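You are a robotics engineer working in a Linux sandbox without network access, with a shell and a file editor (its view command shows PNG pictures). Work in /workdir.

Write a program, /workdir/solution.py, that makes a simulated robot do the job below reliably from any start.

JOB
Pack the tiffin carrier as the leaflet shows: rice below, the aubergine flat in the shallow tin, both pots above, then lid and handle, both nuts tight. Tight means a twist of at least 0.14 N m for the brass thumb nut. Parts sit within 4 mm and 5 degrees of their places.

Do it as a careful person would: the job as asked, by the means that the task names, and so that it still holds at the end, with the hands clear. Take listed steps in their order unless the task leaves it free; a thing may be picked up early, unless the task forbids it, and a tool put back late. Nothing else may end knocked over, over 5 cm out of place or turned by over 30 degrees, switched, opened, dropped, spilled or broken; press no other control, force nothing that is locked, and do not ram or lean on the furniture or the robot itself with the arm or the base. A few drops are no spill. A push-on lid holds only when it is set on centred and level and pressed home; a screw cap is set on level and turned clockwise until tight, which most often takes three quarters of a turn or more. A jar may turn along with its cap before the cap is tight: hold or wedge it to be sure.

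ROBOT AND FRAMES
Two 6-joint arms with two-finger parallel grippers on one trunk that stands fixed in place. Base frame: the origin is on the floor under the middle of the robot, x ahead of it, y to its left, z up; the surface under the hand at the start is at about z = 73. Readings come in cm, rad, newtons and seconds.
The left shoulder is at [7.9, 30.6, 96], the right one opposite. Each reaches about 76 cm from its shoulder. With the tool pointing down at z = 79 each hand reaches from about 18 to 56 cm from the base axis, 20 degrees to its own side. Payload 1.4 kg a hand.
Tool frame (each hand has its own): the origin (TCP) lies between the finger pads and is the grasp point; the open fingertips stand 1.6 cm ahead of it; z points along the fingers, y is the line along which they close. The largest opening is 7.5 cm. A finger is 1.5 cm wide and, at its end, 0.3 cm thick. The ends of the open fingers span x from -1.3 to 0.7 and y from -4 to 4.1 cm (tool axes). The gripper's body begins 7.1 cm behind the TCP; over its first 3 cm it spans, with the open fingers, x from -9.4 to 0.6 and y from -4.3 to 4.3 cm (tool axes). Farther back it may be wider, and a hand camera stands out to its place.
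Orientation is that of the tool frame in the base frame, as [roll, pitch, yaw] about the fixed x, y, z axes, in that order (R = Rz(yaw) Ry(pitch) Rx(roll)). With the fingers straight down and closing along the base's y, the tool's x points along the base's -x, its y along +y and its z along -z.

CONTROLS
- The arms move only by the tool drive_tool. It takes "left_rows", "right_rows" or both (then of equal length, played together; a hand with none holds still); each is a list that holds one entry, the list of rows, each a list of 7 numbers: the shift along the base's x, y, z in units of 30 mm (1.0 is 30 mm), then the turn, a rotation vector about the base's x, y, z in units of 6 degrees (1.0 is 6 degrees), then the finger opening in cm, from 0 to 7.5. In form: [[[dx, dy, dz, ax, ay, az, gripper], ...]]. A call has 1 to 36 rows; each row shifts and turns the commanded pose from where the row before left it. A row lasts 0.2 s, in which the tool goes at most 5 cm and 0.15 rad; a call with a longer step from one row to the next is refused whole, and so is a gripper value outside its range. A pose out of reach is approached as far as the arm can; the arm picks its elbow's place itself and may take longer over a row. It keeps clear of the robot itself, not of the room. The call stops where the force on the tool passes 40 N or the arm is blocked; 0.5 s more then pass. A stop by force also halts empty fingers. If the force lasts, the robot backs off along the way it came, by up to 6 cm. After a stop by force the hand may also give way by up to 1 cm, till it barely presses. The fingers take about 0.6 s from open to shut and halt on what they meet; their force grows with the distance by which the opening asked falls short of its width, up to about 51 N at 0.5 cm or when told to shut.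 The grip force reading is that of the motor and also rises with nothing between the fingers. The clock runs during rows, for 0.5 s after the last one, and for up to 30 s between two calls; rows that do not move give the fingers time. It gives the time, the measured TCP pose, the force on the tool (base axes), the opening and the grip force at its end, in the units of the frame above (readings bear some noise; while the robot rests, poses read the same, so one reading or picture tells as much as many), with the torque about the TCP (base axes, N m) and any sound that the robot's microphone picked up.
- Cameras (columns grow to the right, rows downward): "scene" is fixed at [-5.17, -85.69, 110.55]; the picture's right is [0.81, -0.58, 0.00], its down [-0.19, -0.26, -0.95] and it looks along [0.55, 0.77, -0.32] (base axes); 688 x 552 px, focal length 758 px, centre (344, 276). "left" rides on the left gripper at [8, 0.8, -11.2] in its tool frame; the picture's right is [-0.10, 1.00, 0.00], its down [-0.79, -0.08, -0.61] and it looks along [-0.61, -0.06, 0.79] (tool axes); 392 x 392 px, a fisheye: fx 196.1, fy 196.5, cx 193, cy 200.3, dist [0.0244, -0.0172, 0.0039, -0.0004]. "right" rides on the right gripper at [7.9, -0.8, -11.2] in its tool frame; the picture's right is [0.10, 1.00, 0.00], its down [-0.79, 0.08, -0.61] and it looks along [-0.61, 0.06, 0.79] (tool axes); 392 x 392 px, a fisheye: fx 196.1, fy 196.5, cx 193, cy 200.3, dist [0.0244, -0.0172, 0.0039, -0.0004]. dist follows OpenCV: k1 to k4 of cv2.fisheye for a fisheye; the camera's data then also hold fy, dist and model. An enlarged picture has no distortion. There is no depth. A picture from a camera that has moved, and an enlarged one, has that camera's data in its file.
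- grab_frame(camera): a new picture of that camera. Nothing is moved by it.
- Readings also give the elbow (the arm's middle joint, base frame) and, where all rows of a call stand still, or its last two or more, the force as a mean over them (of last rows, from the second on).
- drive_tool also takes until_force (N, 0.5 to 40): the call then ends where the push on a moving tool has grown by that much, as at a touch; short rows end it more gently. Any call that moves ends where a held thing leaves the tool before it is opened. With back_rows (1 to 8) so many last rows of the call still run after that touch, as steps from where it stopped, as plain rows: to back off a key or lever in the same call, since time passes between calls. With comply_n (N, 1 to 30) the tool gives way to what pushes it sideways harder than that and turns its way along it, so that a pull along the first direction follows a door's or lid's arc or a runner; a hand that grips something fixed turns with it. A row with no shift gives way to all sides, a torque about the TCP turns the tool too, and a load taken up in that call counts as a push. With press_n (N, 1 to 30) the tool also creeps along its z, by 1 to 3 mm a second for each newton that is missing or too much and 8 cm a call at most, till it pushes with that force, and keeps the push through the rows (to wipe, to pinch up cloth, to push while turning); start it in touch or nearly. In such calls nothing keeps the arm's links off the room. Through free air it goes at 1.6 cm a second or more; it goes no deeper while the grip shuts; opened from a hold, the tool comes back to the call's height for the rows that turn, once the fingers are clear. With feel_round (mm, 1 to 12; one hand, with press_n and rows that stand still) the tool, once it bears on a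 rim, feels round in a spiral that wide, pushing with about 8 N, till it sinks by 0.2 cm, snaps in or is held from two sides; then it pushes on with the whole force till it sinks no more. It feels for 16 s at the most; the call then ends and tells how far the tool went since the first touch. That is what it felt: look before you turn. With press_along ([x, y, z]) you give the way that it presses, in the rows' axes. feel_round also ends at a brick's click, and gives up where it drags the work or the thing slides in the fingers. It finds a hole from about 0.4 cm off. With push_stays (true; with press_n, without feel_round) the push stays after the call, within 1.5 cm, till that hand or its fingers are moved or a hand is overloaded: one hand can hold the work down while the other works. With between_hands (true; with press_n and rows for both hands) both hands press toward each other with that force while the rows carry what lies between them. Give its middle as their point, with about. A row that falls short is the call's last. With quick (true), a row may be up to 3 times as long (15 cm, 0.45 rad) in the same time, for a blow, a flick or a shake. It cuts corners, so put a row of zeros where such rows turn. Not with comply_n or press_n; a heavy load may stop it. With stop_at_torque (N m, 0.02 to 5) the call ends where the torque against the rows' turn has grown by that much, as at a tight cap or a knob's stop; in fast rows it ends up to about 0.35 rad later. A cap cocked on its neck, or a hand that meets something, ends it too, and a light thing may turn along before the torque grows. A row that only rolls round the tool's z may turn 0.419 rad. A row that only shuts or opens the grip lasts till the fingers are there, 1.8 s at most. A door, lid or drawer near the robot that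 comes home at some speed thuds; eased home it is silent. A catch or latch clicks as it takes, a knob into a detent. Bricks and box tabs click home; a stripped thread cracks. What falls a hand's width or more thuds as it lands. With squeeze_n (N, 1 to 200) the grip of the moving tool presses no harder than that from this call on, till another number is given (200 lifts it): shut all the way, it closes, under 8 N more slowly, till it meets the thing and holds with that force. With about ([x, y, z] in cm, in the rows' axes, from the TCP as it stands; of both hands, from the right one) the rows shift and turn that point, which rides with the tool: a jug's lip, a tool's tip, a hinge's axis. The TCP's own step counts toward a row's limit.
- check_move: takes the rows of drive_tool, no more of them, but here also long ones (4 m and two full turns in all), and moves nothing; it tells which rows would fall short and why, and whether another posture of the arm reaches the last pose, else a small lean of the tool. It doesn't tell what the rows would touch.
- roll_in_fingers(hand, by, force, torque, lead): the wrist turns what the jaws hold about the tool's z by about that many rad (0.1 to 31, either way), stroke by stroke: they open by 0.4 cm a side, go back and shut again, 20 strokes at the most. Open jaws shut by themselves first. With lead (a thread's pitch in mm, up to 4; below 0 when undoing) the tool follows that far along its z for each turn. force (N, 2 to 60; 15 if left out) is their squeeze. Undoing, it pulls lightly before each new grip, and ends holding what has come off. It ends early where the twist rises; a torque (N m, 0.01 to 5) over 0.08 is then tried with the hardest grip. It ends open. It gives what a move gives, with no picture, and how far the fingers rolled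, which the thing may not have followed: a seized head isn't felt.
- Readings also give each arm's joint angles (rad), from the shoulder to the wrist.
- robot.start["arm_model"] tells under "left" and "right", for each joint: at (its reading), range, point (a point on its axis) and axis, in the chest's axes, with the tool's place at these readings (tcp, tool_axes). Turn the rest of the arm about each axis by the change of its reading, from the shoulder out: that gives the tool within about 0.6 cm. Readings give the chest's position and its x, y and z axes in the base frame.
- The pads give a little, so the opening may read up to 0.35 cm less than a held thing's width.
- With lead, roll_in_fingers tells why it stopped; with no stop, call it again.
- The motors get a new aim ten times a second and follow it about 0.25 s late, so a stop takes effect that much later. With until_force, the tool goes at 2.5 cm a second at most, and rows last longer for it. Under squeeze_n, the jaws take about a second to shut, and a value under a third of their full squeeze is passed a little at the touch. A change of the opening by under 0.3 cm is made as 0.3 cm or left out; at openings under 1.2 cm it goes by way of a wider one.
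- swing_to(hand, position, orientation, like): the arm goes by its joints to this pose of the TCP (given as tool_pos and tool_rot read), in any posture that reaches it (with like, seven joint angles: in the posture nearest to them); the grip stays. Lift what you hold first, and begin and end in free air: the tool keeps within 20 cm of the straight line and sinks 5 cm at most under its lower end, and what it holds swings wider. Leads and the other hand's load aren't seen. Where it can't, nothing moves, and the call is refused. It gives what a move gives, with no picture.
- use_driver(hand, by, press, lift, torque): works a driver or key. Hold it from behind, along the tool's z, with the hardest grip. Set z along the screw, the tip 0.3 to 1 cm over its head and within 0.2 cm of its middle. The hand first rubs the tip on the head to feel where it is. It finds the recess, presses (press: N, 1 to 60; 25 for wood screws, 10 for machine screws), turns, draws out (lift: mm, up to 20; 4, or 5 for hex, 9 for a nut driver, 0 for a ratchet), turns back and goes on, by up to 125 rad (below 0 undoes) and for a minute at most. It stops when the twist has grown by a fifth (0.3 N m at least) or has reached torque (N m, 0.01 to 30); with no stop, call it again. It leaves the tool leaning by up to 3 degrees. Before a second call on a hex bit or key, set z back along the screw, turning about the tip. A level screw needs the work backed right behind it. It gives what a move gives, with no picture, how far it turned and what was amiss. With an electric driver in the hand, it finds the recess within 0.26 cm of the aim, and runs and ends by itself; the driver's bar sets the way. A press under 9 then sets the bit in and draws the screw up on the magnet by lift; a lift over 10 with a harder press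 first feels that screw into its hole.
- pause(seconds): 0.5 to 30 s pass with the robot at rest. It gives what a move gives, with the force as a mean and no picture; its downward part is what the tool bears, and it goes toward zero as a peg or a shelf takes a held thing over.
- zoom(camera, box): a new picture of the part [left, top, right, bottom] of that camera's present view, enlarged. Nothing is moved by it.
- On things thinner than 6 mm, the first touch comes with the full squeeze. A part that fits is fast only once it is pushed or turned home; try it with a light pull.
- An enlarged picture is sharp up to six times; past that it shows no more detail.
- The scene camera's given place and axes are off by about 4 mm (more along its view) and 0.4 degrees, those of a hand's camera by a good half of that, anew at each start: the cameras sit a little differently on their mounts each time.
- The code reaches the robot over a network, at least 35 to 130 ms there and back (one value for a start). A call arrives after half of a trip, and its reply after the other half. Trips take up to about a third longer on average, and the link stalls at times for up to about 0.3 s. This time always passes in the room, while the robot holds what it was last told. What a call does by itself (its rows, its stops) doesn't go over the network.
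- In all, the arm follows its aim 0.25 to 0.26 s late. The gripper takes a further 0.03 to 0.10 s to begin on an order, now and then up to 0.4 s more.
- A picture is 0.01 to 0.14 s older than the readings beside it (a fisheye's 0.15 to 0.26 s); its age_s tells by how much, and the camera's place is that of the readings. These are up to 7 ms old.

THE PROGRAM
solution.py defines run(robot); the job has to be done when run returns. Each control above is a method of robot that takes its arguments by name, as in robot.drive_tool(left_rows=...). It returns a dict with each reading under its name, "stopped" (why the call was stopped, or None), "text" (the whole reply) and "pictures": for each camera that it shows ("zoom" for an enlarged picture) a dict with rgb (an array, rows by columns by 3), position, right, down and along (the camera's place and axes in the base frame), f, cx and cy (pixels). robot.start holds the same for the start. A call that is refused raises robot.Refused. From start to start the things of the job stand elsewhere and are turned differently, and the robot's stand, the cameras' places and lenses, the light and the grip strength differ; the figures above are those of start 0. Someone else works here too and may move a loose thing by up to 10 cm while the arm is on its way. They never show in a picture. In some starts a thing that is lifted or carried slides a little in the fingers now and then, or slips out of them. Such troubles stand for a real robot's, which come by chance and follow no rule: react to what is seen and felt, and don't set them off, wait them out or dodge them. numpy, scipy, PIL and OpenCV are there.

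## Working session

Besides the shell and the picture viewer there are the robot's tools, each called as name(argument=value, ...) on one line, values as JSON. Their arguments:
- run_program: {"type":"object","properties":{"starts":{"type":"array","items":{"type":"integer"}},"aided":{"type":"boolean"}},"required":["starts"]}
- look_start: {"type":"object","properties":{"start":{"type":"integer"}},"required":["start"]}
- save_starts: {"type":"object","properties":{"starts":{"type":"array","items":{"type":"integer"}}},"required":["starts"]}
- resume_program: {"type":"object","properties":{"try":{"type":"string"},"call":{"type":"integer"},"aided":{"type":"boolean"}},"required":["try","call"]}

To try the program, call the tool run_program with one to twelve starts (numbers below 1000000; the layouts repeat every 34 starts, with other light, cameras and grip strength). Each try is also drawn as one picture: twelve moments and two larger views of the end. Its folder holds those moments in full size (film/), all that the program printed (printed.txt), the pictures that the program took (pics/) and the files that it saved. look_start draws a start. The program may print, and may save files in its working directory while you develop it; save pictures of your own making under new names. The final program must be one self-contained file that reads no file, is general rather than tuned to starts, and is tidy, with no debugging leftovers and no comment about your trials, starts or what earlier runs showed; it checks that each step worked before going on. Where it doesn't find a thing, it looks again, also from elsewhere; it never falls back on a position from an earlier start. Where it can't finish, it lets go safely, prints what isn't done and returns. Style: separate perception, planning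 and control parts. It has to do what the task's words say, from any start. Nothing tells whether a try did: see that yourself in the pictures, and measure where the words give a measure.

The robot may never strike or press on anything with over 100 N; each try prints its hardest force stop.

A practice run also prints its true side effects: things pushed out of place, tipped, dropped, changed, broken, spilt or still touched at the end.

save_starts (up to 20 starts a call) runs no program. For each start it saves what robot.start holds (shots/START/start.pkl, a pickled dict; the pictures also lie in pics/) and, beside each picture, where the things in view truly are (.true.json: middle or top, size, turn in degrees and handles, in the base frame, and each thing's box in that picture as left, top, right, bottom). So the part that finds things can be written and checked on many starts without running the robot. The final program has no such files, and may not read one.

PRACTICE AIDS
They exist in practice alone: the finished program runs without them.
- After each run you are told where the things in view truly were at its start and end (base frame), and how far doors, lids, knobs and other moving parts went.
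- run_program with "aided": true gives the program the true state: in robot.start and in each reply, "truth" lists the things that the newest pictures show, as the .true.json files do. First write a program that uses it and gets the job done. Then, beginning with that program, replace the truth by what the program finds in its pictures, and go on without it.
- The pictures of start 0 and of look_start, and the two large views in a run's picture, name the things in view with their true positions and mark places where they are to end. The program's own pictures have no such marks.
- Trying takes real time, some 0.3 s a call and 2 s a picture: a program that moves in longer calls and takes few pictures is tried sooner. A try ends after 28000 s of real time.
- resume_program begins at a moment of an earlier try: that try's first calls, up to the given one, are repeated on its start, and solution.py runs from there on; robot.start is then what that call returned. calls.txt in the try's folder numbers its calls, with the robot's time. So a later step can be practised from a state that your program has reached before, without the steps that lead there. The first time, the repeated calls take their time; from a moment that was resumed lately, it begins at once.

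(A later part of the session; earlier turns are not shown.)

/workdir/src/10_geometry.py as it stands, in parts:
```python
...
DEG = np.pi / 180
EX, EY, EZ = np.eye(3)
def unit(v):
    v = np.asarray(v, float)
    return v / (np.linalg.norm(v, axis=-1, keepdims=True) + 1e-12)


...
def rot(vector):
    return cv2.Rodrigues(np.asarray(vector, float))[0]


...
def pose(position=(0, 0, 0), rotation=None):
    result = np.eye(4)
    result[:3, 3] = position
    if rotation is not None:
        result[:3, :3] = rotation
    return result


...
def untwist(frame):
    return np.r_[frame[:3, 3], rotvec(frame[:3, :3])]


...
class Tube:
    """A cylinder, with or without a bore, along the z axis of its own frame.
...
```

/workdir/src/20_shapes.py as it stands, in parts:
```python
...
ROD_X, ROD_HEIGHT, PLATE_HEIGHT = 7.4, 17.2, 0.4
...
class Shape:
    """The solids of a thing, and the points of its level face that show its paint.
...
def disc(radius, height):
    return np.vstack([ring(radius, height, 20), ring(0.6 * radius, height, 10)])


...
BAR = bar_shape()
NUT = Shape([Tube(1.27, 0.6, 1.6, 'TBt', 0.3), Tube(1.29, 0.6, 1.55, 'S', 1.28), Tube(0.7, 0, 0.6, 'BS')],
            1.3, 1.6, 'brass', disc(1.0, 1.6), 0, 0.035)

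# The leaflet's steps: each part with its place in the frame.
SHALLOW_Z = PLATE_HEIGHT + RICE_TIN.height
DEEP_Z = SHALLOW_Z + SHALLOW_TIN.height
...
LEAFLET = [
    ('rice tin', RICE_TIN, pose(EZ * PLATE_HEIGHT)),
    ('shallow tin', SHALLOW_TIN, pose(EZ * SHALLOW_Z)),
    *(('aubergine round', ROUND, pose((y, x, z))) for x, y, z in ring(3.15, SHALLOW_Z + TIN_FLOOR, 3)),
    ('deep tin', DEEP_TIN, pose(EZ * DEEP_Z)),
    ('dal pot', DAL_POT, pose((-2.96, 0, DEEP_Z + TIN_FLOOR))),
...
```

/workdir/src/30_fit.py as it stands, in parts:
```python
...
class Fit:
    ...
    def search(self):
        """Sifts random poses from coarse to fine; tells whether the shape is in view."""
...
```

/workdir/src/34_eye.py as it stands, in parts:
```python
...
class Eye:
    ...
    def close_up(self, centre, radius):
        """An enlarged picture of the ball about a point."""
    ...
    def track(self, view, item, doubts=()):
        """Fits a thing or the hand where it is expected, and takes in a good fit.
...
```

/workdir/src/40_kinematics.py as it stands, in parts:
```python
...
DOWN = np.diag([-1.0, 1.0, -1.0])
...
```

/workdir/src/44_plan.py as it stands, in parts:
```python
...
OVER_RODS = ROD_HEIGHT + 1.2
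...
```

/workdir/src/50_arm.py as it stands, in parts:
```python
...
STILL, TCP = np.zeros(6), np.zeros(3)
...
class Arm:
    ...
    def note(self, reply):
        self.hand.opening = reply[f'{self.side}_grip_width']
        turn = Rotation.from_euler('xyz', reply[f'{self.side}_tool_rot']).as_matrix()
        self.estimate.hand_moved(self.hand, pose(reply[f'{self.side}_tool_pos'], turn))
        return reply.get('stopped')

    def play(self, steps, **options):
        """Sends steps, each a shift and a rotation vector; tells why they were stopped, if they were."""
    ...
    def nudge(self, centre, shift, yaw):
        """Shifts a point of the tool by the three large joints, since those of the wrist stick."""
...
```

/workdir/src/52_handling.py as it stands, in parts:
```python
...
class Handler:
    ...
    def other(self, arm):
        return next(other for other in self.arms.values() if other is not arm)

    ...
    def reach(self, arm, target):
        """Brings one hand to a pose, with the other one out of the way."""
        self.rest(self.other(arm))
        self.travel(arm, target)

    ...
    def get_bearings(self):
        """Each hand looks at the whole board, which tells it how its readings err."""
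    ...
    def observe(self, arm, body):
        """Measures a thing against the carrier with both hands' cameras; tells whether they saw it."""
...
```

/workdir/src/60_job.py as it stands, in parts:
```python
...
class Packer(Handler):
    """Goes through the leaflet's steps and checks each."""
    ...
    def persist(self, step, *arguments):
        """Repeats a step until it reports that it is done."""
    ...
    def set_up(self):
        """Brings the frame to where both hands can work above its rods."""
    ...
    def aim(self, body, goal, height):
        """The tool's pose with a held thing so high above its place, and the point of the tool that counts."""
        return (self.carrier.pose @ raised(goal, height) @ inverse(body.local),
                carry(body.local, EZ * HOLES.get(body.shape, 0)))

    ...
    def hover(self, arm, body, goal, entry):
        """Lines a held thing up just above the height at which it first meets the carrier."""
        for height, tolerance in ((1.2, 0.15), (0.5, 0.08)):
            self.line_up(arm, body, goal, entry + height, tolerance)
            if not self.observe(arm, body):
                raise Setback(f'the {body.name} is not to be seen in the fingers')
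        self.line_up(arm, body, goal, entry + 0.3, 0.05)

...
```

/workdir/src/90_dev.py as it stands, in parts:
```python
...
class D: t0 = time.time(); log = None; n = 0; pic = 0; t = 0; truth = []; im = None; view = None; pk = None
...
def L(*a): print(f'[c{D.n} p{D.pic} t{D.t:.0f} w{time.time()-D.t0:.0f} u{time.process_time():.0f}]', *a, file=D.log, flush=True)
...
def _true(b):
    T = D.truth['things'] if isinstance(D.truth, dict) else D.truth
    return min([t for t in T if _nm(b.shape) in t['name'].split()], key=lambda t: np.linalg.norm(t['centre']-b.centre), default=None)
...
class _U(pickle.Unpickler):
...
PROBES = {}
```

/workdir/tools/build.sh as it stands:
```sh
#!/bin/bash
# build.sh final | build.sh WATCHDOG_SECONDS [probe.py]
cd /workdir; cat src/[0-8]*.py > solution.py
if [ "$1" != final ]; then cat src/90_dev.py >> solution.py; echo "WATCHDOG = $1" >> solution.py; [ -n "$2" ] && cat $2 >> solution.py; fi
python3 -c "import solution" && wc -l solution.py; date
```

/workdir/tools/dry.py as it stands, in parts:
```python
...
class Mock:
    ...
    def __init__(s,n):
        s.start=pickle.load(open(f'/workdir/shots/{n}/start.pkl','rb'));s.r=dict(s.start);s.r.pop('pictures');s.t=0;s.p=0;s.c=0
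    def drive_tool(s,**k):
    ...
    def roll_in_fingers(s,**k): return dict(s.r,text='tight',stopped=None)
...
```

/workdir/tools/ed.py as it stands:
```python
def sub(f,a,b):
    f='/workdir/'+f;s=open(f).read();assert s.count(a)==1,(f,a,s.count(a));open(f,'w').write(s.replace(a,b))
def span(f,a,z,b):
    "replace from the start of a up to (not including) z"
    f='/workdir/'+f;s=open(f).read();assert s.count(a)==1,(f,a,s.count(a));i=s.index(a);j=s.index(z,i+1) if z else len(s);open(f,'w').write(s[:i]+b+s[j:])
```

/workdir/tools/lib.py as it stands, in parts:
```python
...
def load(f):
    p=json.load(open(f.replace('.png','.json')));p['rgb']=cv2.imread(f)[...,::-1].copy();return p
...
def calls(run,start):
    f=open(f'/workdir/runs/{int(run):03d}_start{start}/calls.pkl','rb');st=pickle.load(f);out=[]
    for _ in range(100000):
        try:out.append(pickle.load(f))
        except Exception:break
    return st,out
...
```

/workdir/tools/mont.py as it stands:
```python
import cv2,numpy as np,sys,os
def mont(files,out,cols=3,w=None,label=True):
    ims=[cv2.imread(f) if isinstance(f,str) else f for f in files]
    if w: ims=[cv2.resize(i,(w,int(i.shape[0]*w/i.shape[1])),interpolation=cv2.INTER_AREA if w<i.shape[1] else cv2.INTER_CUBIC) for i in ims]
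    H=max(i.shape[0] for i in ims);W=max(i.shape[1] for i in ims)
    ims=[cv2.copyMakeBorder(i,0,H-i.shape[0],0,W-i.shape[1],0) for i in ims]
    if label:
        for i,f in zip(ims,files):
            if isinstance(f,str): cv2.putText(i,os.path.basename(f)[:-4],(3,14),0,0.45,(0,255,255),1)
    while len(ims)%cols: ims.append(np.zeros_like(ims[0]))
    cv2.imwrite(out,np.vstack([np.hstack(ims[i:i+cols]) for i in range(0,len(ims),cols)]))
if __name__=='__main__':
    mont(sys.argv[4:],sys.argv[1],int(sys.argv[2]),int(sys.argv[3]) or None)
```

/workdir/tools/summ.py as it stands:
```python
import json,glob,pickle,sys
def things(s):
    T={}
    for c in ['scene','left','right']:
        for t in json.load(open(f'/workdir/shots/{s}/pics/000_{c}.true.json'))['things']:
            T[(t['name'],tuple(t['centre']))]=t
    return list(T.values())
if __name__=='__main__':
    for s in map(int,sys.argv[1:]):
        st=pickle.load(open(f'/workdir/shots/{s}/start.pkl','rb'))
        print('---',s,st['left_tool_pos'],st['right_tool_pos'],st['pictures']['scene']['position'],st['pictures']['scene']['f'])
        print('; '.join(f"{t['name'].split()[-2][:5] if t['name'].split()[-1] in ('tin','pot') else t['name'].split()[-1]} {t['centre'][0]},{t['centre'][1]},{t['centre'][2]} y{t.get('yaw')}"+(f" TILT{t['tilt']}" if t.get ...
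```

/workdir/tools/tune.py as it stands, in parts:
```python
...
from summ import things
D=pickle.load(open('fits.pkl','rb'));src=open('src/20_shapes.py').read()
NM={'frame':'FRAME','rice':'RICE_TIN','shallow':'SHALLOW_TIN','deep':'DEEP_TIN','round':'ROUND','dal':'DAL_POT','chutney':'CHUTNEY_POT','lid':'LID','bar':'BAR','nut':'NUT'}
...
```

View /workdir/pics/m1.jpg

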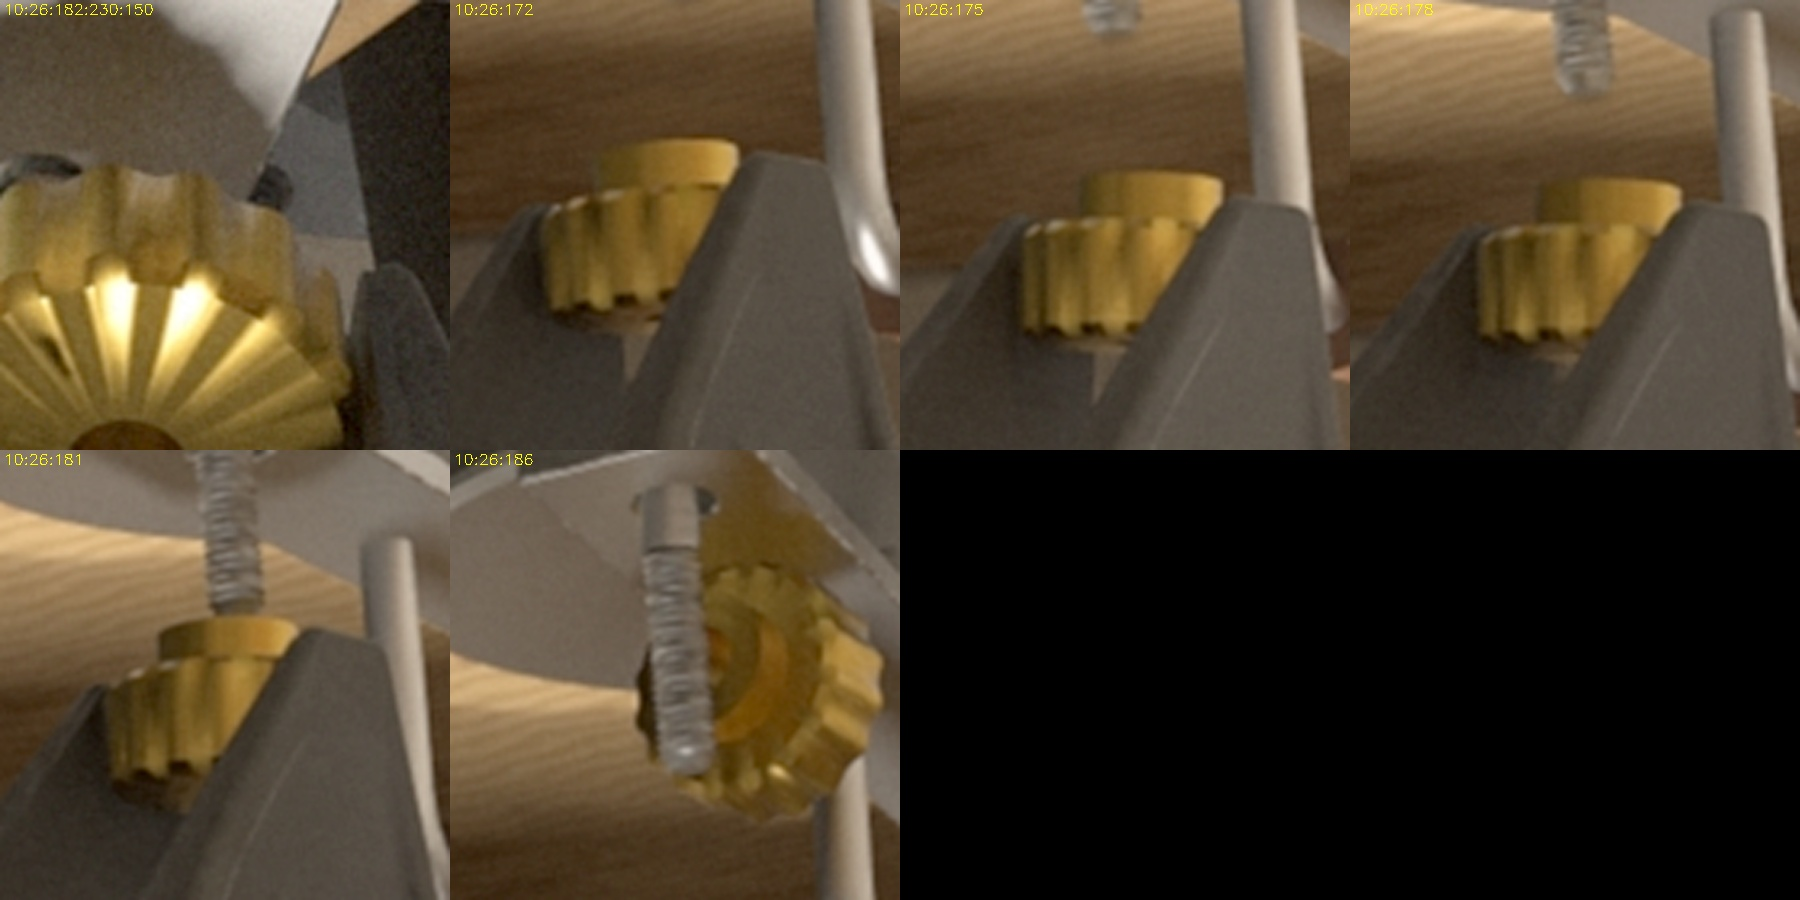

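View /workdir/pics/m.jpg

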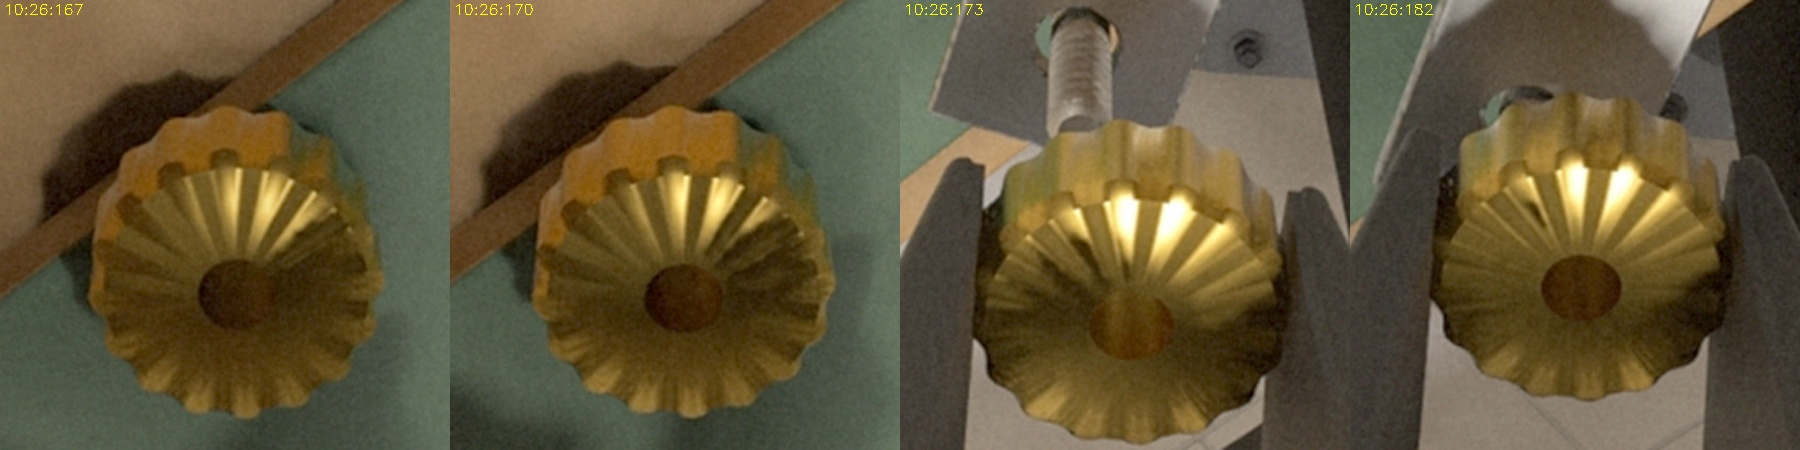

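```bash
cd /workdir/tools; python3 - <<'E'
from ed import *
span('src/20_shapes.py',"NUT = Shape(","\n# The leaflet's steps","""NUT = Shape([Tube(1.22, 0.6, 1.6, 'TBt', 0.32), Tube(1.28, 0.7, 1.5, 'S', 1.27), Tube(0.7, 0, 0.6, 'BS')],
            1.3, 1.6, 'brass', disc(1.0, 1.6), 0, 0.05)
""")
E
grep -n STEP ../runs/010_start4/log.txt | tail -3; python3 replay.py 10:20:594:10 10:4:399:10 10:26:355:10 10:26:402:11 10:4:472:11
```

```text
294:[c295 p137 t342 w665 u38] STEP pack ['bar']
377:[c399 p181 t444 w899 u50] STEP pack ['nut']
454:[c472 p213 t591 w1124 u60] STEP pack ['nut']
10:20:594:10
[c598 p259] confirm nut [ 25.7 -31.4 75. ] t5 err[-0.1 0.1 -0. ] T0
[c601 p261] confirm nut [ 25.8 -31.5 74.9] t4 err[-0. 0. -0.1] T0
[c611 p264] obs nut rel [ 7.22 0.11 18.32] ax[0.4 2.9] sd[0.04 0.04 0.03] TRUE [ 7.09 0.23 18.5 ] t0
[c615 p267] obs nut rel [ 7.29 -0.32 18.57] ax[2.6 2.3] sd[0.09 0.12 0.17] TRUE [ 7.28 -0.17 18.6 ] t1
[c621 p270] obs nut rel [ 7.23 -0.02 17.64] ax[1.9 0.9] sd[0.03 0.04 0.03] TRUE [ 7.27 0.06 17.8 ] t1
[c631 p273] obs nut rel [ 7.04 0.04 17.08] ax[3.1 0.2] sd[0.04 0.04 0.03] TRUE [ 6.94 0.16 17.2 ] t1
10:4:399:10
[c404 p184] confirm nut [ 30.2 -17.2 74.9] t0 err[ 0.6 0.3 -0.1] T0
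[c408 p187] confirm nut [ 30.3 -17.2 74.9] t0 err[ 0.7 0.3 -0.1] T0
[c417 p189] obs nut [ 29.4 -12.5 76.7] t2 err[ 0.6 0. -0.2] T1
[c423 p191] confirm nut [ 29.5 -11.9 74.9] t0 err[ 0.6 0. -0.1] T0
10:26:355:10
10:26:402:11
[c405 p189] confirm nut [ 26.4 -38.8 75.1] t4 err[-0.4 -0.3 0.1] T0
[c408 p191] confirm nut [ 26.4 -39. 74.9] t3 err[-0.4 -0.5 -0.1] T0
[c417 p194] obs nut rel [-7.61 0.39 18.48] ax[ 4.5 -1. ] sd[0.08 0.13 0.18] TRUE [-7.67 0.27 18.6 ] t1
[c422 p197] obs nut rel [-7.38 -0.06 18.29] ax[-0.7 -1.7] sd[0.06 0.14 0.18] TRUE [-7.49 -0.15 18.4 ] t1
[c428 p200] obs nut rel [-7.31 0.11 17.74] ax[-0.6 -5.2] sd[0.04 0.06 0.06] TRUE [-7.44 -0.05 18. ] t3
[c438 p203] obs nut rel [-7.31 0.52 17.16] ax[-1.9 -3.5] sd[0.06 0.14 0.18] TRUE [-7.4 0.43 17.2 ] t1
10:4:472:11
```

```bash
cd /workdir/tools; python3 - <<'E'
from lib import *
st,cs=calls(10,26)
for i in (386,388,389,390,393):
    c=cs[i];print(i+1,c[0],[ (t['name'],t['centre'],t['yaw'],t['tilt']) for t in (c[2].get('truth') or []) if 'nut' in t['name'] or 'frame' in t['name']])
print([t for t in cs[390][2]['truth'] if 'nut' in t['name'] or 'frame' in t['name']])
print(cs[393][2]['text'])
E
cat ../runs/010_start26/calls.txt | sed -n '353,358p' | cut -c1-200; ls ../runs/010_start26 | head -30
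```

```text
387 drive_tool [('tiffin frame', [31.8, -8.6, 82.8], -60.0, 0), ('brass thumb nut', [28.1, -2.6, 92.7], 11.0, 2), ('brass thumb nut', [26.8, -38.5, 75.0], -107.0, 0)]
389 drive_tool [('tiffin frame', [31.8, -8.6, 82.8], -60.0, 0), ('brass thumb nut', [28.2, -2.5, 92.8], 11.0, 2), ('brass thumb nut', [26.8, -38.5, 75.0], -107.0, 0)]
390 drive_tool [('tiffin frame', [31.8, -8.6, 82.8], -60.0, 0), ('brass thumb nut', [28.0, -2.8, 92.3], 11.0, 2), ('brass thumb nut', [26.8, -38.5, 75.0], -107.0, 0)]
391 grab_frame [('tiffin frame', [31.8, -8.6, 82.8], -60.0, 0), ('brass thumb nut', [28.0, -2.8, 92.3], 11.0, 2), ('brass thumb nut', [26.8, -38.5, 75.0], -107.0, 0)]
394 roll_in_fingers [('tiffin frame', [31.8, -8.6, 82.8], -60.0, 0), ('brass thumb nut', [28.9, -3.6, 90.3], 1.0, 81), ('brass thumb nut', [26.8, -38.5, 75.0], -107.0, 0)]
[{'name': 'tiffin frame', 'centre': [31.8, -8.6, 82.8], 'size': [17.2, 13.2, 17.2], 'yaw': -60.0, 'tilt': 0, 'foot_top_z': [74.2, 91.4]}, {'name': 'brass thumb nut', 'centre': [28.0, -2.8, 92.3], 'size': [2.6, 2.6, 1.6], 'yaw': 11.0, 'tilt': 2, 'foot_top_z': [91.4, 93.1]}, {'name': 'brass thumb nut', 'centre': [26.8, -38.5, 75.0], 'size': [2.6, 2.6, 1.6], 'yaw': -107.0, 'tilt': 0, 'foot_top_z': [74.2, 75.8]}]
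t: 472.5
left_tool_pos: [26.19, 19.16, 99.7]
left_tool_rot: [3.109, 0.977, 1.744]
left_contact_force: [0.6, -0.8, -0.7]
left_mean force: [-0.19, -0.46, 0.01]
left_wrist_torque: [0.01, 0.03, 0.05]
left_grip_width: 7.45
left_grip_force: 0.1
left_joint angles: [-0.012, -0.457, 0.0, 2.265, 1.044, 0.623, -1.243]
left_elbow: [-3.61, 29.9, 119.69]
right_tool_pos: [28.23, -1.87, 93.72]
right_tool_rot: [-3.068, 0.014, -1.738]
right_contact_force: [-1.7, -2.5, -2.0]
right_mean force: [-1.93, -3.19, -1.47]
right_wrist_torque: [0.02, -0.02, 0.02]
right_grip_width: 3.92
right_grip_force: 0.1
right_joint angles: [0.981, 0.454, 0.0, 1.435, 1.21, 1.632, -0.422]
right_elbow: [13.51, -18.7, 119.72]
chest position: [0.0, 0.02, 96.0]
chest axes: [[1.0, 0.0, 0.0], [0.0, 1.0, 0.0], [0.0, 0.0, 1.0]]
fingers rolled: 0.995
strokes: 1
353 420.1 s grab_frame
354 420.4 s zoom
355 420.7 s zoom
356 422.2 s drive_tool
357 425.6 s drive_tool
358 426.9 s drive_tool
calls.pkl
calls.txt
dbg
film
film.png
log.txt
pics
printed.txt
solution.py
state_110.pkl
state_162.pkl
state_209.pkl
state_262.pkl
state_298.pkl
state_355.pkl
state_402.pkl
state_86.pkl
```

```bash
cd /workdir; cat > probes/nut2.py <<'E'
_ins = Packer.insert
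def _insert(s, arm, body, goal):
    if body.shape is not NUT: return _ins(s, arm, body, goal)
    sd = arm.side; oe = s.other(arm).eye
    def tr():
        D.truth = D.last.get('truth') or D.truth
        t, f = _true(body), _true(s.carrier)
        if not t or not f: return np.zeros(3), 0, 0, None
        return np.subtract(t['centre'], f['centre']) - rot(EZ * f['yaw'] * DEG) @ (goal[0, 3], 0, 0) - EZ * 9.4, t['yaw'], t['tilt'], (f['centre'], f['yaw'], f['tilt'])
    def say(tag):
        r = D.last
        L(tag, *tr(), 'F', r.get(sd + '_mean force', r.get(sd + '_contact_force')), 'T', r.get(sd + '_wrist_torque'), 'w', r.get(sd + '_grip_width'), 'tcp', r.get(sd + '_tool_pos'), 'j6', r.get(sd + '_joint angles', [0])[-1],
          [q for q in r['text'].split('\n') if not q.startswith(('left', 'right', 'chest', 't:'))])
    def pic():
        oe.track(oe.close_up(body.centre, 3), s.carrier)
    def centre(z, n=5):
        for _ in range(n):
            e = tr()[0] - EZ * z
            if np.hypot(*e[:2]) < .07 and abs(e[2]) < .11: break
            arm.nudge(body.local[:3, 3], -e.clip(-.5, .5), 0); say('centre')
    def pull():
        z = tr()[0][2]; arm.nudge(body.local[:3, 3], EZ * .7, 0); say('PULL'); pic()
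        return tr()[0][2] < .15
    def turn(a, **k):
        n = int(abs(a) / .3) + 1
        arm.play([np.r_[0, 0, 0, arm.hand.reading[:3, 2] * a / n]] * n + [STILL] * 2, **k); say(f'turn {a} {k}')
    rise = OVER_RODS - goal[2, 3]; entry = ROD_HEIGHT - goal[2, 3]
    s.reach(arm, s.aim(body, goal, rise)[0]); s.observe(arm, body)
    s.hover(arm, body, goal, entry); L('in hand', untwist(pose((0,0,0),DOWN) @ body.local)); say('hover')
    ok = False
    for trial in range(4):
        centre(.25)
        for _ in range(4):
            arm.nudge(body.local[:3, 3], -EZ * .12 - tr()[0].clip(-.2, .2) * (.5, .5, 0), 0); say('down')
        pic()
        if trial == 0:
            turn(.6); pic()
        if trial == 1:
            arm.play([STILL] * 6, press_n=4); say('press'); pic(); turn(.8, press_n=4); pic()
        if trial >= 2:
            arm.play([STILL] * 6, press_n=8, feel_round=4); say('feel'); pic(); turn(1.6, press_n=5); pic()
        if pull(): ok = True; break
        turn(-[.6, .8, 1.6, 1.6][trial])
    if not ok: raise RuntimeError('no engagement')
    arm.nudge(body.local[:3, 3], -EZ * .5, 0); say('back')
    for by in (3.0, 31, 31):
        r = D.robot.roll_in_fingers(hand=arm.side, by=by, force=15, lead=1, torque=0.2); arm.note(r); say('ROLL'); pic()
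        if r['stopped']: break
    raise RuntimeError('end of probe')
Packer.insert = _insert
def _nut(robot):
    if 'pictures' in robot.start and 'scene' in robot.start['pictures'] and robot.start['t'] < 1:
        p = Packer(robot); p.get_bearings(); p.search([p.carrier, *p.loose]); p.set_up()
    else:
        p = _U(open('/workdir/runs/010_start26/state_355.pkl', 'rb')).load()
    p.persist(p.pack, *LEAFLET[10][1:])
PROBES['all'] = _nut
ATTEMPTS = 3
E
cat tools/dry.py; DEV=probes/nut2.py timeout 300 python3 tools/dry.py 26 2>&1 | tail -8
```

```text
# logic/planner dry run with ideal perception and an ideal arm
from lib import *
from summ import things
import signal
V=os.environ.get('V')
class Mock:
    class Refused(Exception):pass
    def __init__(s,n):
        s.start=pickle.load(open(f'/workdir/shots/{n}/start.pkl','rb'));s.r=dict(s.start);s.r.pop('pictures');s.t=0;s.p=0;s.c=0
    def drive_tool(s,**k):
        s.c+=1;s.t+=.6
        for side in SIDES:
            if side+'_rows' in k:
                T=read_pose(s.r,side);rows=k[side+'_rows'][0];s.t+=.2*len(rows);assert len(rows)<=36
                for r in rows:
                    q=3 if k.get('quick') else 1
                    assert np.linalg.norm(r[:3])*3<5*q and np.linalg.norm(r[3:6])*6*DEG<.15*q and 0<=r[6]<=7.5,r
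                    T[:3,3]+=np.array(r[:3])*3;T[:3,:3]=rot(np.radians(r[3:6])*6)@T[:3,:3]
                s.r=dict(s.r);s.r[side+'_tool_pos']=T[:3,3];s.r[side+'_tool_rot']=Rotation.from_matrix(T[:3,:3]).as_euler('xyz');s.r[side+'_grip_width']=max(r[6],s.w);s.r['stopped']=None
        return s.r
    w=0
    def roll_in_fingers(s,**k): return dict(s.r,text='tight',stopped=None)
    def pause(s,**k): return s.r
class F: good=True;share=1;quality=.8;painted=1;merit=1.3;surprise=0;convincing=True
def look(e): m.p+=1;return {b:F for b in e.estimate.things}
def cu(e,*a): m.p+=1
def fb(e):
    pl=[t for t in TR if 'platter' in t['name']][0]['centre'];e.estimate.put(e.estimate.board,upright(pl[0]+3.5,pl[1]-34.2,73),spread_of(0,0,0,0))
def disc_(e,*a):
    for b in e.estimate.missing:
        t=next((t for t in TR if shape_of(t['name']) is b.shape),None)
        if t is None:
            print('unseen',b.name,end=' ');p=PK.planner.parking_spots(b)[-1]
        else:
            TR.remove(t);p=true_pose(t)
            if t['tilt'] and t['tilt']<60:
                d=carry(inverse(e.estimate.board.pose),t['centre'])[:2]/BOARD_HALF;k=abs(d).argmax();ax=np.eye(3)[k]*np.sign(d[k])*np.sin(t['tilt']*DEG)+EZ*np.cos(t['tilt']*DEG)
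                p=pose(t['centre']-ax*b.shape.height/2,tipping(ax))
        e.estimate.put(b,p,spread_of(0,0,0,0))
Eye.look=look;Eye.close_up=cu;Eye.track=lambda *a:F;Eye.calibrate=lambda e:0;Eye.find_board=fb;Eye.find_platter=lambda e:0;Eye.discover=disc_
def wrapm(c,n,f):
    o=getattr(c,n)
    def g(*a,**k):
        t=time.process_time();r=o(*a,**k);TM[n]=TM.get(n,0)+time.process_time()-t;f(r,*a);return r
    setattr(c,n,g)
def init(r,s,rb):
    global PK;PK=s
wrapm(Packer,'__init__',init)
wrapm(Planner,'site',lambda r,s,*a:print('site',None if r[0] is None else (*r[0][:2,3].round().astype(int).tolist(),round(yaw_of(r[0])/DEG)),[b.name for b in r[1]],end=' '))
wrapm(Planner,'route',lambda *a:0);wrapm(Planner,'lookouts',lambda *a:0);wrapm(Planner,'parking',lambda *a:0)
CO={}
if V:wrapm(Planner,'watch',lambda r,s,*a:print([(t[:2,3].tolist(),round(heading(h,t)/DEG),round(np.arcsin(-t[2,0])/DEG),h.room(t).round(2).item()) for h,t in s.rests.items()]))
wrapm(Planner,'packing',lambda r,*a:CO.__setitem__(r.grip.tobytes()+r.hand.side.encode(),r.cost))
def pk(r,s,arm,b,g,*a):
    print(f"{b.name[:4]}:{arm.side[0]}{round(np.arcsin(-g[2,0])/DEG):d}/{CO.get(g.tobytes()+arm.side.encode(),0):.1f}",end=' ');CO.clear()
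_pk0=Handler.pick
def pick(s,arm,b,g,*a): m.w=GRIPS[b.shape].width;return _pk0(s,arm,b,g,*a)
Handler.pick=pick;wrapm(Handler,'pick',pk);wrapm(Handler,'set_down',lambda r,s,a,b,p:print('>',end=' '))
IM=[]
def px(p):return np.c_[200-3.3*p[:,1],260-3.3*p[:,0]].astype('i4')
def dr(sh,p,c):cv2.polylines(IM[-1],[cv2.convexHull(px(carry(p,sh.skin())))],True,c,1,cv2.LINE_AA)
def ds(r,s,*a):
    IM.append(np.full((260,400,3),255,'u1'));cv2.putText(IM[-1],str(n),(5,20),0,.7,(0,0,0))
    for b in s.estimate.things:dr(b.shape,b.pose,(0,0,0))
    for h in s.estimate.hands:cv2.circle(IM[-1],px(h.linkage.base[None])[0].tolist(),int(3.3*45),(200,200,200))
    if r[0] is not None:dr(FRAME,r[0],(0,0,255))
wrapm(Planner,'site',ds);wrapm(Handler,'set_down',lambda r,s,a,b,p:dr(b.shape,p,(255,0,0)) if b.shape is not FRAME else 0)
if os.environ.get('DEV'):
    exec(open('/workdir/src/90_dev.py').read());WATCHDOG=999
    if os.environ['DEV']!='1':exec(open('/workdir/'+os.environ['DEV']).read())
for n in map(int,sys.argv[1:]):
    os.makedirs(f'/tmp/dry/start{n}',exist_ok=True);os.chdir(f'/tmp/dry/start{n}')
    signal.alarm(400);TM={};TR=things(n);m=Mock(n);print(n,end=' ');run(m)
    print(f'| {m.t:.0f}s {m.c}c {m.p}p',{k:round(v) for k,v in TM.items()} if V else '',flush=True)
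if IM:mont(IM,'/workdir/pics/m.jpg',4)
26 site (32, -8, 120) [] fram:r11/0.0 > nut:r0/1.6 CRASH ^^^^^^^^^^^^^^^^^^^^^^^^^^^^^^^^^^
AssertionError: [0.0, 0.0, 0.0, 0.02902, 0.01493, -1.90958, 0.0]

| 80s 39c 31p 
```

```bash
cd /workdir/tools; python3 - <<'E'
from ed import *
sub('tools/dry.py',"np.linalg.norm(r[3:6])*6*DEG<.15*q and","np.linalg.norm(r[3:6])*6*DEG<(.419 if abs(unit(r[3:6])@T[:3,2])>.999 else .15*q) and")
sub('probes/nut2.py',"""        n = int(abs(a) / .3) + 1
        arm.play([np.r_[0, 0, 0, arm.hand.reading[:3, 2] * a / n]] * n + [STILL] * 2, **k); say(f'turn {a} {k}')""","""        for m in (.3, .14):
            n = int(abs(a) / m) + 1
            try: arm.play([np.r_[0, 0, 0, arm.hand.reading[:3, 2] * a / n]] * n + [STILL] * 2, **k); return say(f'turn {a} {k}')
            except D.robot.Refused as e: L('REFUSED', e)""")
E
cd ..; DEV=probes/nut2.py timeout 300 python3 tools/dry.py 26 2>&1 | tail -4; tools/build.sh 1500 probes/nut2.py
```

```text
  File "<string>", line 51, in _insert
RuntimeError: end of probe

| 83s 41c 36p 
2225 solution.py
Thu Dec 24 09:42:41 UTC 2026
```

resume_program(try="010_start26", call=355, aided=true)

```text
start 26: the program ran to its end; ended at 558 s after 88 calls; force stops 0; side effects: tf bar is still touched; picture: runs/011_start26/film.png
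truly, at the start (base frame, cm): tiffin frame middle [46.3, -6.6, 82.8], turned -90.0 degrees; rice tin middle [51.9, 13.9, 76.6], turned -90.0 degrees; shallow tin middle [34.9, 12.0, 75.7], turned -90.0 degrees; deep tin middle [51.6, -26.6, 76.6], turned -90.0 degrees; golden aubergine round middle [35.6, 25.8, 75.6], turned 25.0 degrees; golden aubergine round middle [38.7, 33.9, 74.7], turned 4.0 degrees; golden aubergine round middle [46.1, 27.6, 75.6], turned 110.0 degrees; dal pot middle [58.7, -45.1, 75.9], turned -159.0 degrees; chutney pot middle [29.4, -46.6, 75.6], turned -147.0 degrees; tiffin lid middle [27.9, -22.9, 75.5], turned 131.0 degrees; handle bar middle [25.1, 11.6, 76.7], turned -94.0 degrees; brass thumb nut middle [39.7, -44.8, 75.0], turned -79.0 degrees; brass thumb nut middle [26.8, -38.5, 75.0], turned -107.0 degrees; green styling board middle [41.3, -6.5, 73.6], turned -90.0 degrees; long platter middle [38.1, 27.7, 74.5], turned -90.0 degrees
truly, at the end (base frame, cm): tiffin frame middle [33.8, -9.5, 82.8], turned -69.0 degrees; rice tin middle [33.9, -9.3, 77.1], turned -69.0 degrees; shallow tin middle [33.9, -9.4, 81.0], turned -69.0 degrees; deep tin middle [33.7, -9.5, 84.9], turned -69.0 degrees; golden aubergine round middle [35.7, 25.7, 75.6], turned 25.0 degrees; golden aubergine round middle [38.7, 33.9, 74.7], turned 5.0 degrees; golden aubergine round middle [46.1, 27.6, 75.6], turned 110.0 degrees; dal pot middle [58.8, -45.1, 75.9], turned -159.0 degrees; chutney pot middle [29.4, -46.6, 75.6], turned -147.0 degrees; tiffin lid middle [33.9, -9.5, 88.1], turned -134.0 degrees; handle bar middle [33.8, -9.5, 91.9], turned -69.0 degrees; brass thumb nut middle [37.4, 0.1, 75.0], turned 144.0 degrees; brass thumb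 nut middle [26.8, -38.6, 75.0], turned -107.0 degrees; green styling board middle [41.3, -6.6, 73.6], turned -90.0 degrees; long platter middle [38.1, 27.7, 74.5], turned -90.0 degrees; tiffin leaflet middle [74.8, -9.6, 86.3], turned -98.0 degrees
CRASH lution.py", line 2216, in _insert
    raise RuntimeError('end of probe')
RuntimeError: end of probe
```

```bash
cd /workdir; W=330 tools/lg 11 26 | sed 's/(\[31.8, -8.6, 82.8\], -60.0, 0)/f0/'
```

```text
[c0 p0] STEP pack ['nut']
[c0 p0] PICK nut right [38.8 -45.3 76.2] hd45 ln0 room0.94; went left [26. 19. 99.5] hd-79 ln55 room0.49 off [.28 .02]; went right [38.8 -45.3 80.7] hd45 ln0 room0.80 off [.57 .02]; s(0.5) .52/1.3 .08/1.1
[c8 p3] confirm nut [39. -45.4 75.] t0 err[-.7 -.6 -.] T0; s(0.5) 1.27/1.4 .17/0.6
[c11 p5] confirm nut [39.1 -45.3 75.] t0 err[-.6 -.5 -.] T0; s(0.15) .40/0.5 .07/0.6; s(0.06) .04/0.6; grip right .0 -> 2.52 15.8; went right [27.9 -2.7 94.6] hd135 ln-0 room0.33 off [.48 .01]
[c19 p8] obs nut rel [7.14 .5 18.79] ax[2.9 .9] y-31.3 TRUE [7.08 .66 18.81] t1 y69.0 F[31.8, -8.6, 82.8] -60.0 0; s(0.15) .60/3.3 .23/0.8 .04/0.8
[c24 p11] obs nut rel [7.23 -.04 18.31] ax[.4 .8] y-29.8 TRUE [7.18 .16 18.41] t2 y71.0 F[31.8, -8.6, 82.8] -60.0 0; s(0.08) .35/0.9 .12/1.0 .15/1.1 .13/0.8 .14/0.9 .17/1.0 .16/1.1
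[c33 p14] obs nut rel [7.66 .07 17.69] ax[.1 -1.5] y-29.4 TRUE [7.46 .27 17.91] t2 y71.0 F[31.8, -8.6, 82.8] -60.0 0; s(0.05) .29/1.6 .22/0.7 .15/0.6 .06/0.4 .05/0.5
[c37 p14] in hand [.22 .09 -1.93 .01 .04 -.8]
[c37 p14] hover [-7.6 12.61 .4] 11.0 3 f0 F [.77, .86, -1.07] T [.03, .02, .02] w 2.52 tcp [27.87, -1.43, 94.18] j6 -1.354 []
[c38 p14] centre [-7.2 12.21 .4] 10.0 2 f0 F [.77, 1.66, -.5] T [.04, .02, .03] w 2.52 tcp [28.33, -1.87, 94.13] j6 -1.353 []
[c39 p14] centre [-6.6 11.81 .3] 9.0 2 f0 F [-1.06, -1.22, -.78] T [-.05, .03, .0] w 2.52 tcp [28.87, -2.28, 93.99] j6 -1.353 []
[c40 p14] centre [-6.2 11.21 .2] 7.0 2 f0 F [.71, 1.35, -.47] T [-.01, .06, .06] w 2.52 tcp [29.33, -2.85, 93.94] j6 -1.353 []
[c41 p14] centre [-5.6 10.71 .2] 6.0 2 f0 F [.79, .63, -1.19] T [.01, .04, .0] w 2.52 tcp [29.9, -3.37, 93.93] j6 -1.354 []
[c42 p14] centre [-5.2 10.61 .3] 5.0 3 f0 F [-1.59, .75, -1.2] T [.01, -.04, .0] w 2.52 tcp [30.36, -3.62, 93.99] j6 -1.354 []
[c43 p14] down [-5.3 10.51 .3] 5.0 3 ([31.9, -8.6, 82.8], -60.0, 0) F [-2.04, .92, .37] T [.03, .02, -.02] w 2.52 tcp [30.36, -3.64, 93.94] j6 -1.354 []
[c44 p14] down [-5.3 10.51 .2] 5.0 3 ([31.9, -8.6, 82.8], -60.0, 0) F [-1.13, 2.33, 1.55] T [-.09, -.01, -.02] w 2.52 tcp [30.37, -3.69, 93.82] j6 -1.354 []
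[c45 p14] down [-5.3 10.61 .] 4.0 3 ([31.9, -8.6, 82.8], -60.0, 0) F [-4.42, .09, .26] T [-.04, .04, .0] w 2.52 tcp [30.4, -3.7, 93.69] j6 -1.354 []
[c46 p14] down [-5.3 10.61 -.1] 4.0 3 ([31.9, -8.6, 82.8], -60.0, 0) F [-3.61, -.28, -.63] T [.03, .01, .02] w 2.52 tcp [30.41, -3.68, 93.57] j6 -1.354 []
[c48 p15] turn .6 {} [-4.6 10.21 .1] -30.0 2 ([31.9, -8.6, 82.8], -60.0, 0) F [-.84, -1.1, -.67] T [.0, .03, .03] w 2.52 tcp [30.99, -4.03, 93.65] j6 -.803 []
[c50 p16] PULL [-4.6 10.21 .5] -30.0 3 ([31.9, -8.6, 82.8], -60.0, 0) F [2.13, 3.02, -.5] T [.03, -.01, .03] w 2.52 tcp [30.97, -4.0, 94.14] j6 -.801 []
[c52 p17] turn -.6 {} [-5. 10.41 .5] 3.0 3 ([31.9, -8.6, 82.8], -60.0, 0) F [.95, 4.53, .14] T [.03, -.01, -.08] w 2.52 tcp [30.68, -3.89, 94.2] j6 -1.347 []
[c53 p17] centre [-5. 10.41 .4] 3.0 4 ([31.9, -8.6, 82.8], -60.0, 0) F [-4.74, 2.47, .6] T [-.01, .0, -.08] w 2.52 tcp [30.78, -3.99, 94.05] j6 -1.347 []
[c54 p17] centre [-4.9 10.41 .4] 2.0 6 ([31.9, -8.6, 82.8], -60.0, 0) F [-6.12, 4.07, 3.3] T [-.08, .04, -.09] w 2.52 tcp [30.89, -4.07, 93.94] j6 -1.347 []
[c55 p17] centre [-4.8 10.41 .2] 1.0 8 ([32.0, -8.6, 82.9], -60.0, 0) F [-6.8, 6.61, 5.08] T [-.13, .06, -.09] w 2.52 tcp [31.19, -4.15, 93.82] j6 -1.347 []
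[c56 p17] centre [-4.39 10.47 -.1] .0 8 ([32.3, -8.7, 83.1], -61.0, 2) F [-7.55, 5.87, 4.08] T [-.1, .07, -.11] w 2.52 tcp [31.74, -4.35, 93.72] j6 -1.347 []
[c57 p17] centre [-3.59 10.81 .4] -2.0 7 ([33.4, -9.3, 82.8], -67.0, 0) F [-2.88, 6.37, 2.17] T [.03, .13, -.05] w 2.52 tcp [32.77, -4.94, 93.98] j6 -1.351 []
[c58 p17] down [-3.59 10.81 .4] -2.0 7 ([33.4, -9.3, 82.8], -67.0, 0) F [-1.84, 7.11, 2.66] T [.01, .11, -.05] w 2.52 tcp [32.81, -4.98, 93.95] j6 -1.351 []
[c59 p17] down [-3.49 10.81 .4] -2.0 7 ([33.4, -9.3, 82.8], -67.0, 0) F [-5.49, 4.16, 2.27] T [.0, .12, -.05] w 2.52 tcp [32.86, -4.99, 93.93] j6 -1.351 []
[c60 p17] down [-3.49 10.81 .3] -2.0 7 ([33.4, -9.3, 82.8], -67.0, 0) F [-4.5, 8.06, 5.73] T [-.11, .07, -.07] w 2.52 tcp [32.94, -5.02, 93.89] j6 -1.351 []
[c61 p17] down [-3.49 10.81 .3] -2.0 8 ([33.4, -9.3, 82.8], -67.0, 0) F [-5.29, 7.83, 6.11] T [-.08, .08, -.1] w 2.52 tcp [32.97, -5.03, 93.82] j6 -1.351 []
[c63 p18] press [-3.49 10.91 .3] -2.0 8 ([33.5, -9.4, 82.8], -67.0, 0) F [-6.25, 6.55, 5.25] T [-.12, .11, -.12] w 2.52 tcp [33.02, -5.03, 93.81] j6 -1.351 []
[c65 p19] turn .8 {'press_n': 4} [-2.57 10.06 .] -48.0 9 ([33.6, -9.3, 82.8], -68.0, 0) F [-2.2, 2.59, .57] T [.1, .05, -.01] w 2.52 tcp [33.82, -5.71, 93.38] j6 -.635 []
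[c67 p20] PULL [-2.57 10.06 .2] -48.0 8 ([33.6, -9.3, 82.8], -68.0, 0) F [.05, 4.21, -2.45] T [.15, .01, -.02] w 2.52 tcp [33.84, -5.77, 93.7] j6 -.634 []
[c69 p21] turn -.8 {} [-3.17 11.06 .5] -2.0 11 ([33.6, -9.3, 82.8], -68.0, 0) F [-2.76, 8.1, 4.66] T [-.08, .12, -.2] w 2.49 tcp [33.3, -4.81, 94.08] j6 -1.363 []
[c70 p21] centre [-3.07 11.16 .5] -3.0 12 ([33.6, -9.3, 82.8], -68.0, 0) F [-5.39, 9.39, 9.04] T [-.2, .2, -.17] w 2.49 tcp [33.45, -4.9, 93.99] j6 -1.365 []
[c71 p21] centre [-2.97 11.26 .5] -3.0 13 ([33.7, -9.4, 82.8], -68.0, 0) F [-7.74, 9.88, 10.87] T [-.23, .18, -.18] w 2.49 tcp [33.77, -4.96, 93.92] j6 -1.365 []
[c72 p21] centre [-2.65 11.41 .5] -4.0 15 ([33.7, -9.4, 82.8], -69.0, 0) F [-8.3, 12.07, 15.28] T [-.35, .24, -.21] w 2.49 tcp [33.93, -5.02, 93.84] j6 -1.365 []
[c73 p21] centre [-2.55 11.41 .5] -6.0 17 ([33.7, -9.4, 82.8], -69.0, 0) F [-9.37, 13.44, 18.92] T [-.35, .32, -.26] w 2.49 tcp [34.1, -5.12, 93.74] j6 -1.353 []
[c74 p21] centre [-2.55 11.41 .5] -6.0 18 ([33.8, -9.4, 82.8], -69.0, 0) F [-10.48, 14.81, 21.3] T [-.4, .31, -.3] w 2.49 tcp [34.23, -5.23, 93.56] j6 -1.349 []
[c75 p21] down [-2.45 11.41 .5] -7.0 18 ([33.8, -9.4, 82.8], -69.0, 0) F [-9.82, 15.76, 23.02] T [-.44, .36, -.29] w 2.49 tcp [34.26, -5.26, 93.47] j6 -1.344 []
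[c76 p21] down [-2.45 11.41 .5] -7.0 19 ([33.8, -9.4, 82.8], -69.0, 0) F [-10.58, 15.83, 24.09] T [-.44, .28, -.29] w 2.52 tcp [34.31, -5.27, 93.4] j6 -1.346 []
[c77 p21] down [-2.45 11.41 .5] -7.0 19 ([33.8, -9.4, 82.8], -69.0, 0) F [-8.49, 17.25, 26.82] T [-.46, .33, -.38] w 2.49 tcp [34.32, -5.29, 93.37] j6 -1.346 []
[c78 p21] down [-2.35 11.41 .4] -8.0 20 ([33.8, -9.4, 82.8], -69.0, 0) F [-10.22, 16.47, 25.68] T [-.43, .29, -.32] w 2.52 tcp [34.37, -5.31, 93.23] j6 -1.344 []
[c80 p22] feel [-1.15 12.91 -3.3] -4.0 11 ([33.8, -9.5, 82.8], -69.0, 0) F [-1.41, 5.29, 7.18] T [-.27, .25, -.05] w 2.49 tcp [35.29, -3.0, 90.33] j6 -1.318 ['the right tool went since the first touch: [1.07, 1.42, -3.66]']
[c82 p23] turn 1.6 {'press_n': 5} [-.55 12.21 -3.8] -96.0 13 ([33.8, -9.5, 82.8], -69.0, 0) F [2.33, .05, 6.28] T [-.08, -.06, .04] w 2.49 tcp [35.62, -3.55, 89.48] j6 .129 []
[c84 p24] PULL [-1.25 12.01 -3.8] -97.0 13 ([33.8, -9.5, 82.8], -69.0, 0) F [3.74, 2.36, .11] T [.0, -.07, .02] w 2.49 tcp [35.11, -3.7, 89.65] j6 .136 []
[c86 p25] back [-1.25 12.01 -3.8] -97.0 13 ([33.8, -9.5, 82.8], -69.0, 0) F [3.78, 1.88, 4.99] T [-.14, -.03, .03] w 2.49 tcp [35.01, -3.74, 89.56] j6 .136 []
[c87 p25] STOPPED roll_in_fingers the force on the tool changed by as much as was asked; the commanded pose is now the measured one
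[c87 p25] SOUND ['heard: thud']
[c87 p25] ROLL [.95 16.51 -17.2] 144.0 180 ([33.8, -9.5, 82.8], -69.0, 0) F [-.5, -1.3, 2.4] T [.1, .13, .04] w 7.51 tcp [35.6, -4.67, 90.89] j6 -.309 ['heard: thud', 'stopped: the force on the tool changed by as much as was asked; the commanded pose is now the measured one', 'fingers rolled: 1.571', 'strokes: 2']
[c88 p26] Traceback (most recent call last):; File "solution.py", line 2161, in run; try: (PROBES.get(D.start) or PROBES.get('all') or _run)(D.robot); ~~~~~~~~~~~~~~~~~~~~~~~~~~~~~~~~~~~~~~~~~~~~~~~~~~^^^^^^^^^; File "solution.py", line 2223, in _nut; p.persist(p.pack, *LEAFLET[10][1:]); ~~~~~~~~~^^^^^^^^^^^^^^^^^^^^^^^^^^; File "solution.py", line 2108, in g; r = o(*a, **k); File "solution.py", line 1929, in persist; if step(*arguments):; ~~~~^^^^^^^^^^^^; File "solution.py", line 1982, in pack; self.insert(arm, body, move.goal); ~~~~~~~~~~~^^^^^^^^^^^^^^^^^^^^^^; File "solution.py", line 2216, in _insert; raise RuntimeError('end of probe');RuntimeError: end of probe;
[c88 p26] END
```

```bash
cd /workdir/tools; python3 - <<'E'
from ed import *
sub('probes/nut2.py',"return np.subtract(t['centre'], f['centre']) - rot(EZ * f['yaw'] * DEG) @ (goal[0, 3], 0, 0) - EZ * 9.4,","return min((np.subtract(t['centre'], f['centre']) - rot(EZ * f['yaw'] * DEG) @ (x, 0, 0) - EZ * 9.4 for x in (7.4, -7.4)), key=np.linalg.norm),")
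sub('probes/nut2.py',"            if np.hypot(*e[:2]) < .07","            if np.hypot(*e[:2]) > 2: raise RuntimeError('far')\n            if np.hypot(*e[:2]) < .07")
sub('probes/nut2.py',"return tr()[0][2] < .15","return tr()[0][2] < .15 and np.hypot(*tr()[0][:2]) < .3")
E
cd ..; tools/build.sh 900 probes/nut2.py
```

```text
2226 solution.py
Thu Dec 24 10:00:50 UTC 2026
```

resume_program(try="010_start26", call=355, aided=true)

```text
start 26: the program ran to its end; ended at 653 s after 77 calls; force stops 0; side effects: none; picture: runs/012_start26/film.png
truly, at the start (base frame, cm): tiffin frame middle [46.3, -6.6, 82.8], turned -90.0 degrees; rice tin middle [51.9, 13.9, 76.6], turned -90.0 degrees; shallow tin middle [34.9, 12.0, 75.7], turned -90.0 degrees; deep tin middle [51.6, -26.6, 76.6], turned -90.0 degrees; golden aubergine round middle [35.6, 25.8, 75.6], turned 25.0 degrees; golden aubergine round middle [38.7, 33.9, 74.7], turned 4.0 degrees; golden aubergine round middle [46.1, 27.6, 75.6], turned 110.0 degrees; dal pot middle [58.7, -45.1, 75.9], turned -159.0 degrees; chutney pot middle [29.4, -46.6, 75.6], turned -147.0 degrees; tiffin lid middle [27.9, -22.9, 75.5], turned 131.0 degrees; handle bar middle [25.1, 11.6, 76.7], turned -94.0 degrees; brass thumb nut middle [39.7, -44.8, 75.0], turned -79.0 degrees; brass thumb nut middle [26.8, -38.5, 75.0], turned -107.0 degrees; green styling board middle [41.3, -6.5, 73.6], turned -90.0 degrees; long platter middle [38.1, 27.7, 74.5], turned -90.0 degrees
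truly, at the end (base frame, cm): tiffin frame middle [32.0, -8.2, 82.8], turned -65.0 degrees; rice tin middle [32.1, -8.1, 77.1], turned -65.0 degrees; shallow tin middle [32.1, -8.2, 81.0], turned -65.0 degrees; deep tin middle [32.0, -8.3, 84.9], turned -65.0 degrees; golden aubergine round middle [35.6, 25.8, 75.6], turned 25.0 degrees; golden aubergine round middle [38.7, 33.9, 74.7], turned 4.0 degrees; golden aubergine round middle [46.1, 27.6, 75.6], turned 110.0 degrees; dal pot middle [58.7, -45.1, 75.9], turned -159.0 degrees; chutney pot middle [29.4, -46.6, 75.6], turned -147.0 degrees; tiffin lid middle [32.1, -8.3, 88.0], turned -130.0 degrees; handle bar middle [32.1, -8.3, 91.9], turned -65.0 degrees; brass thumb nut middle [28.9, -1.5, 90.9], turned -142.0 degrees; brass thumb nut middle [26.8, -38.5, 75.0], turned -107.0 degrees; green styling board middle [41.3, -6.5, 73.6], turned -90.0 degrees; long platter middle [38.1, 27.7, 74.5], turned -90.0 degrees
CRASH lution.py", line 2217, in _insert
    raise RuntimeError('end of probe')
RuntimeError: end of probe
```

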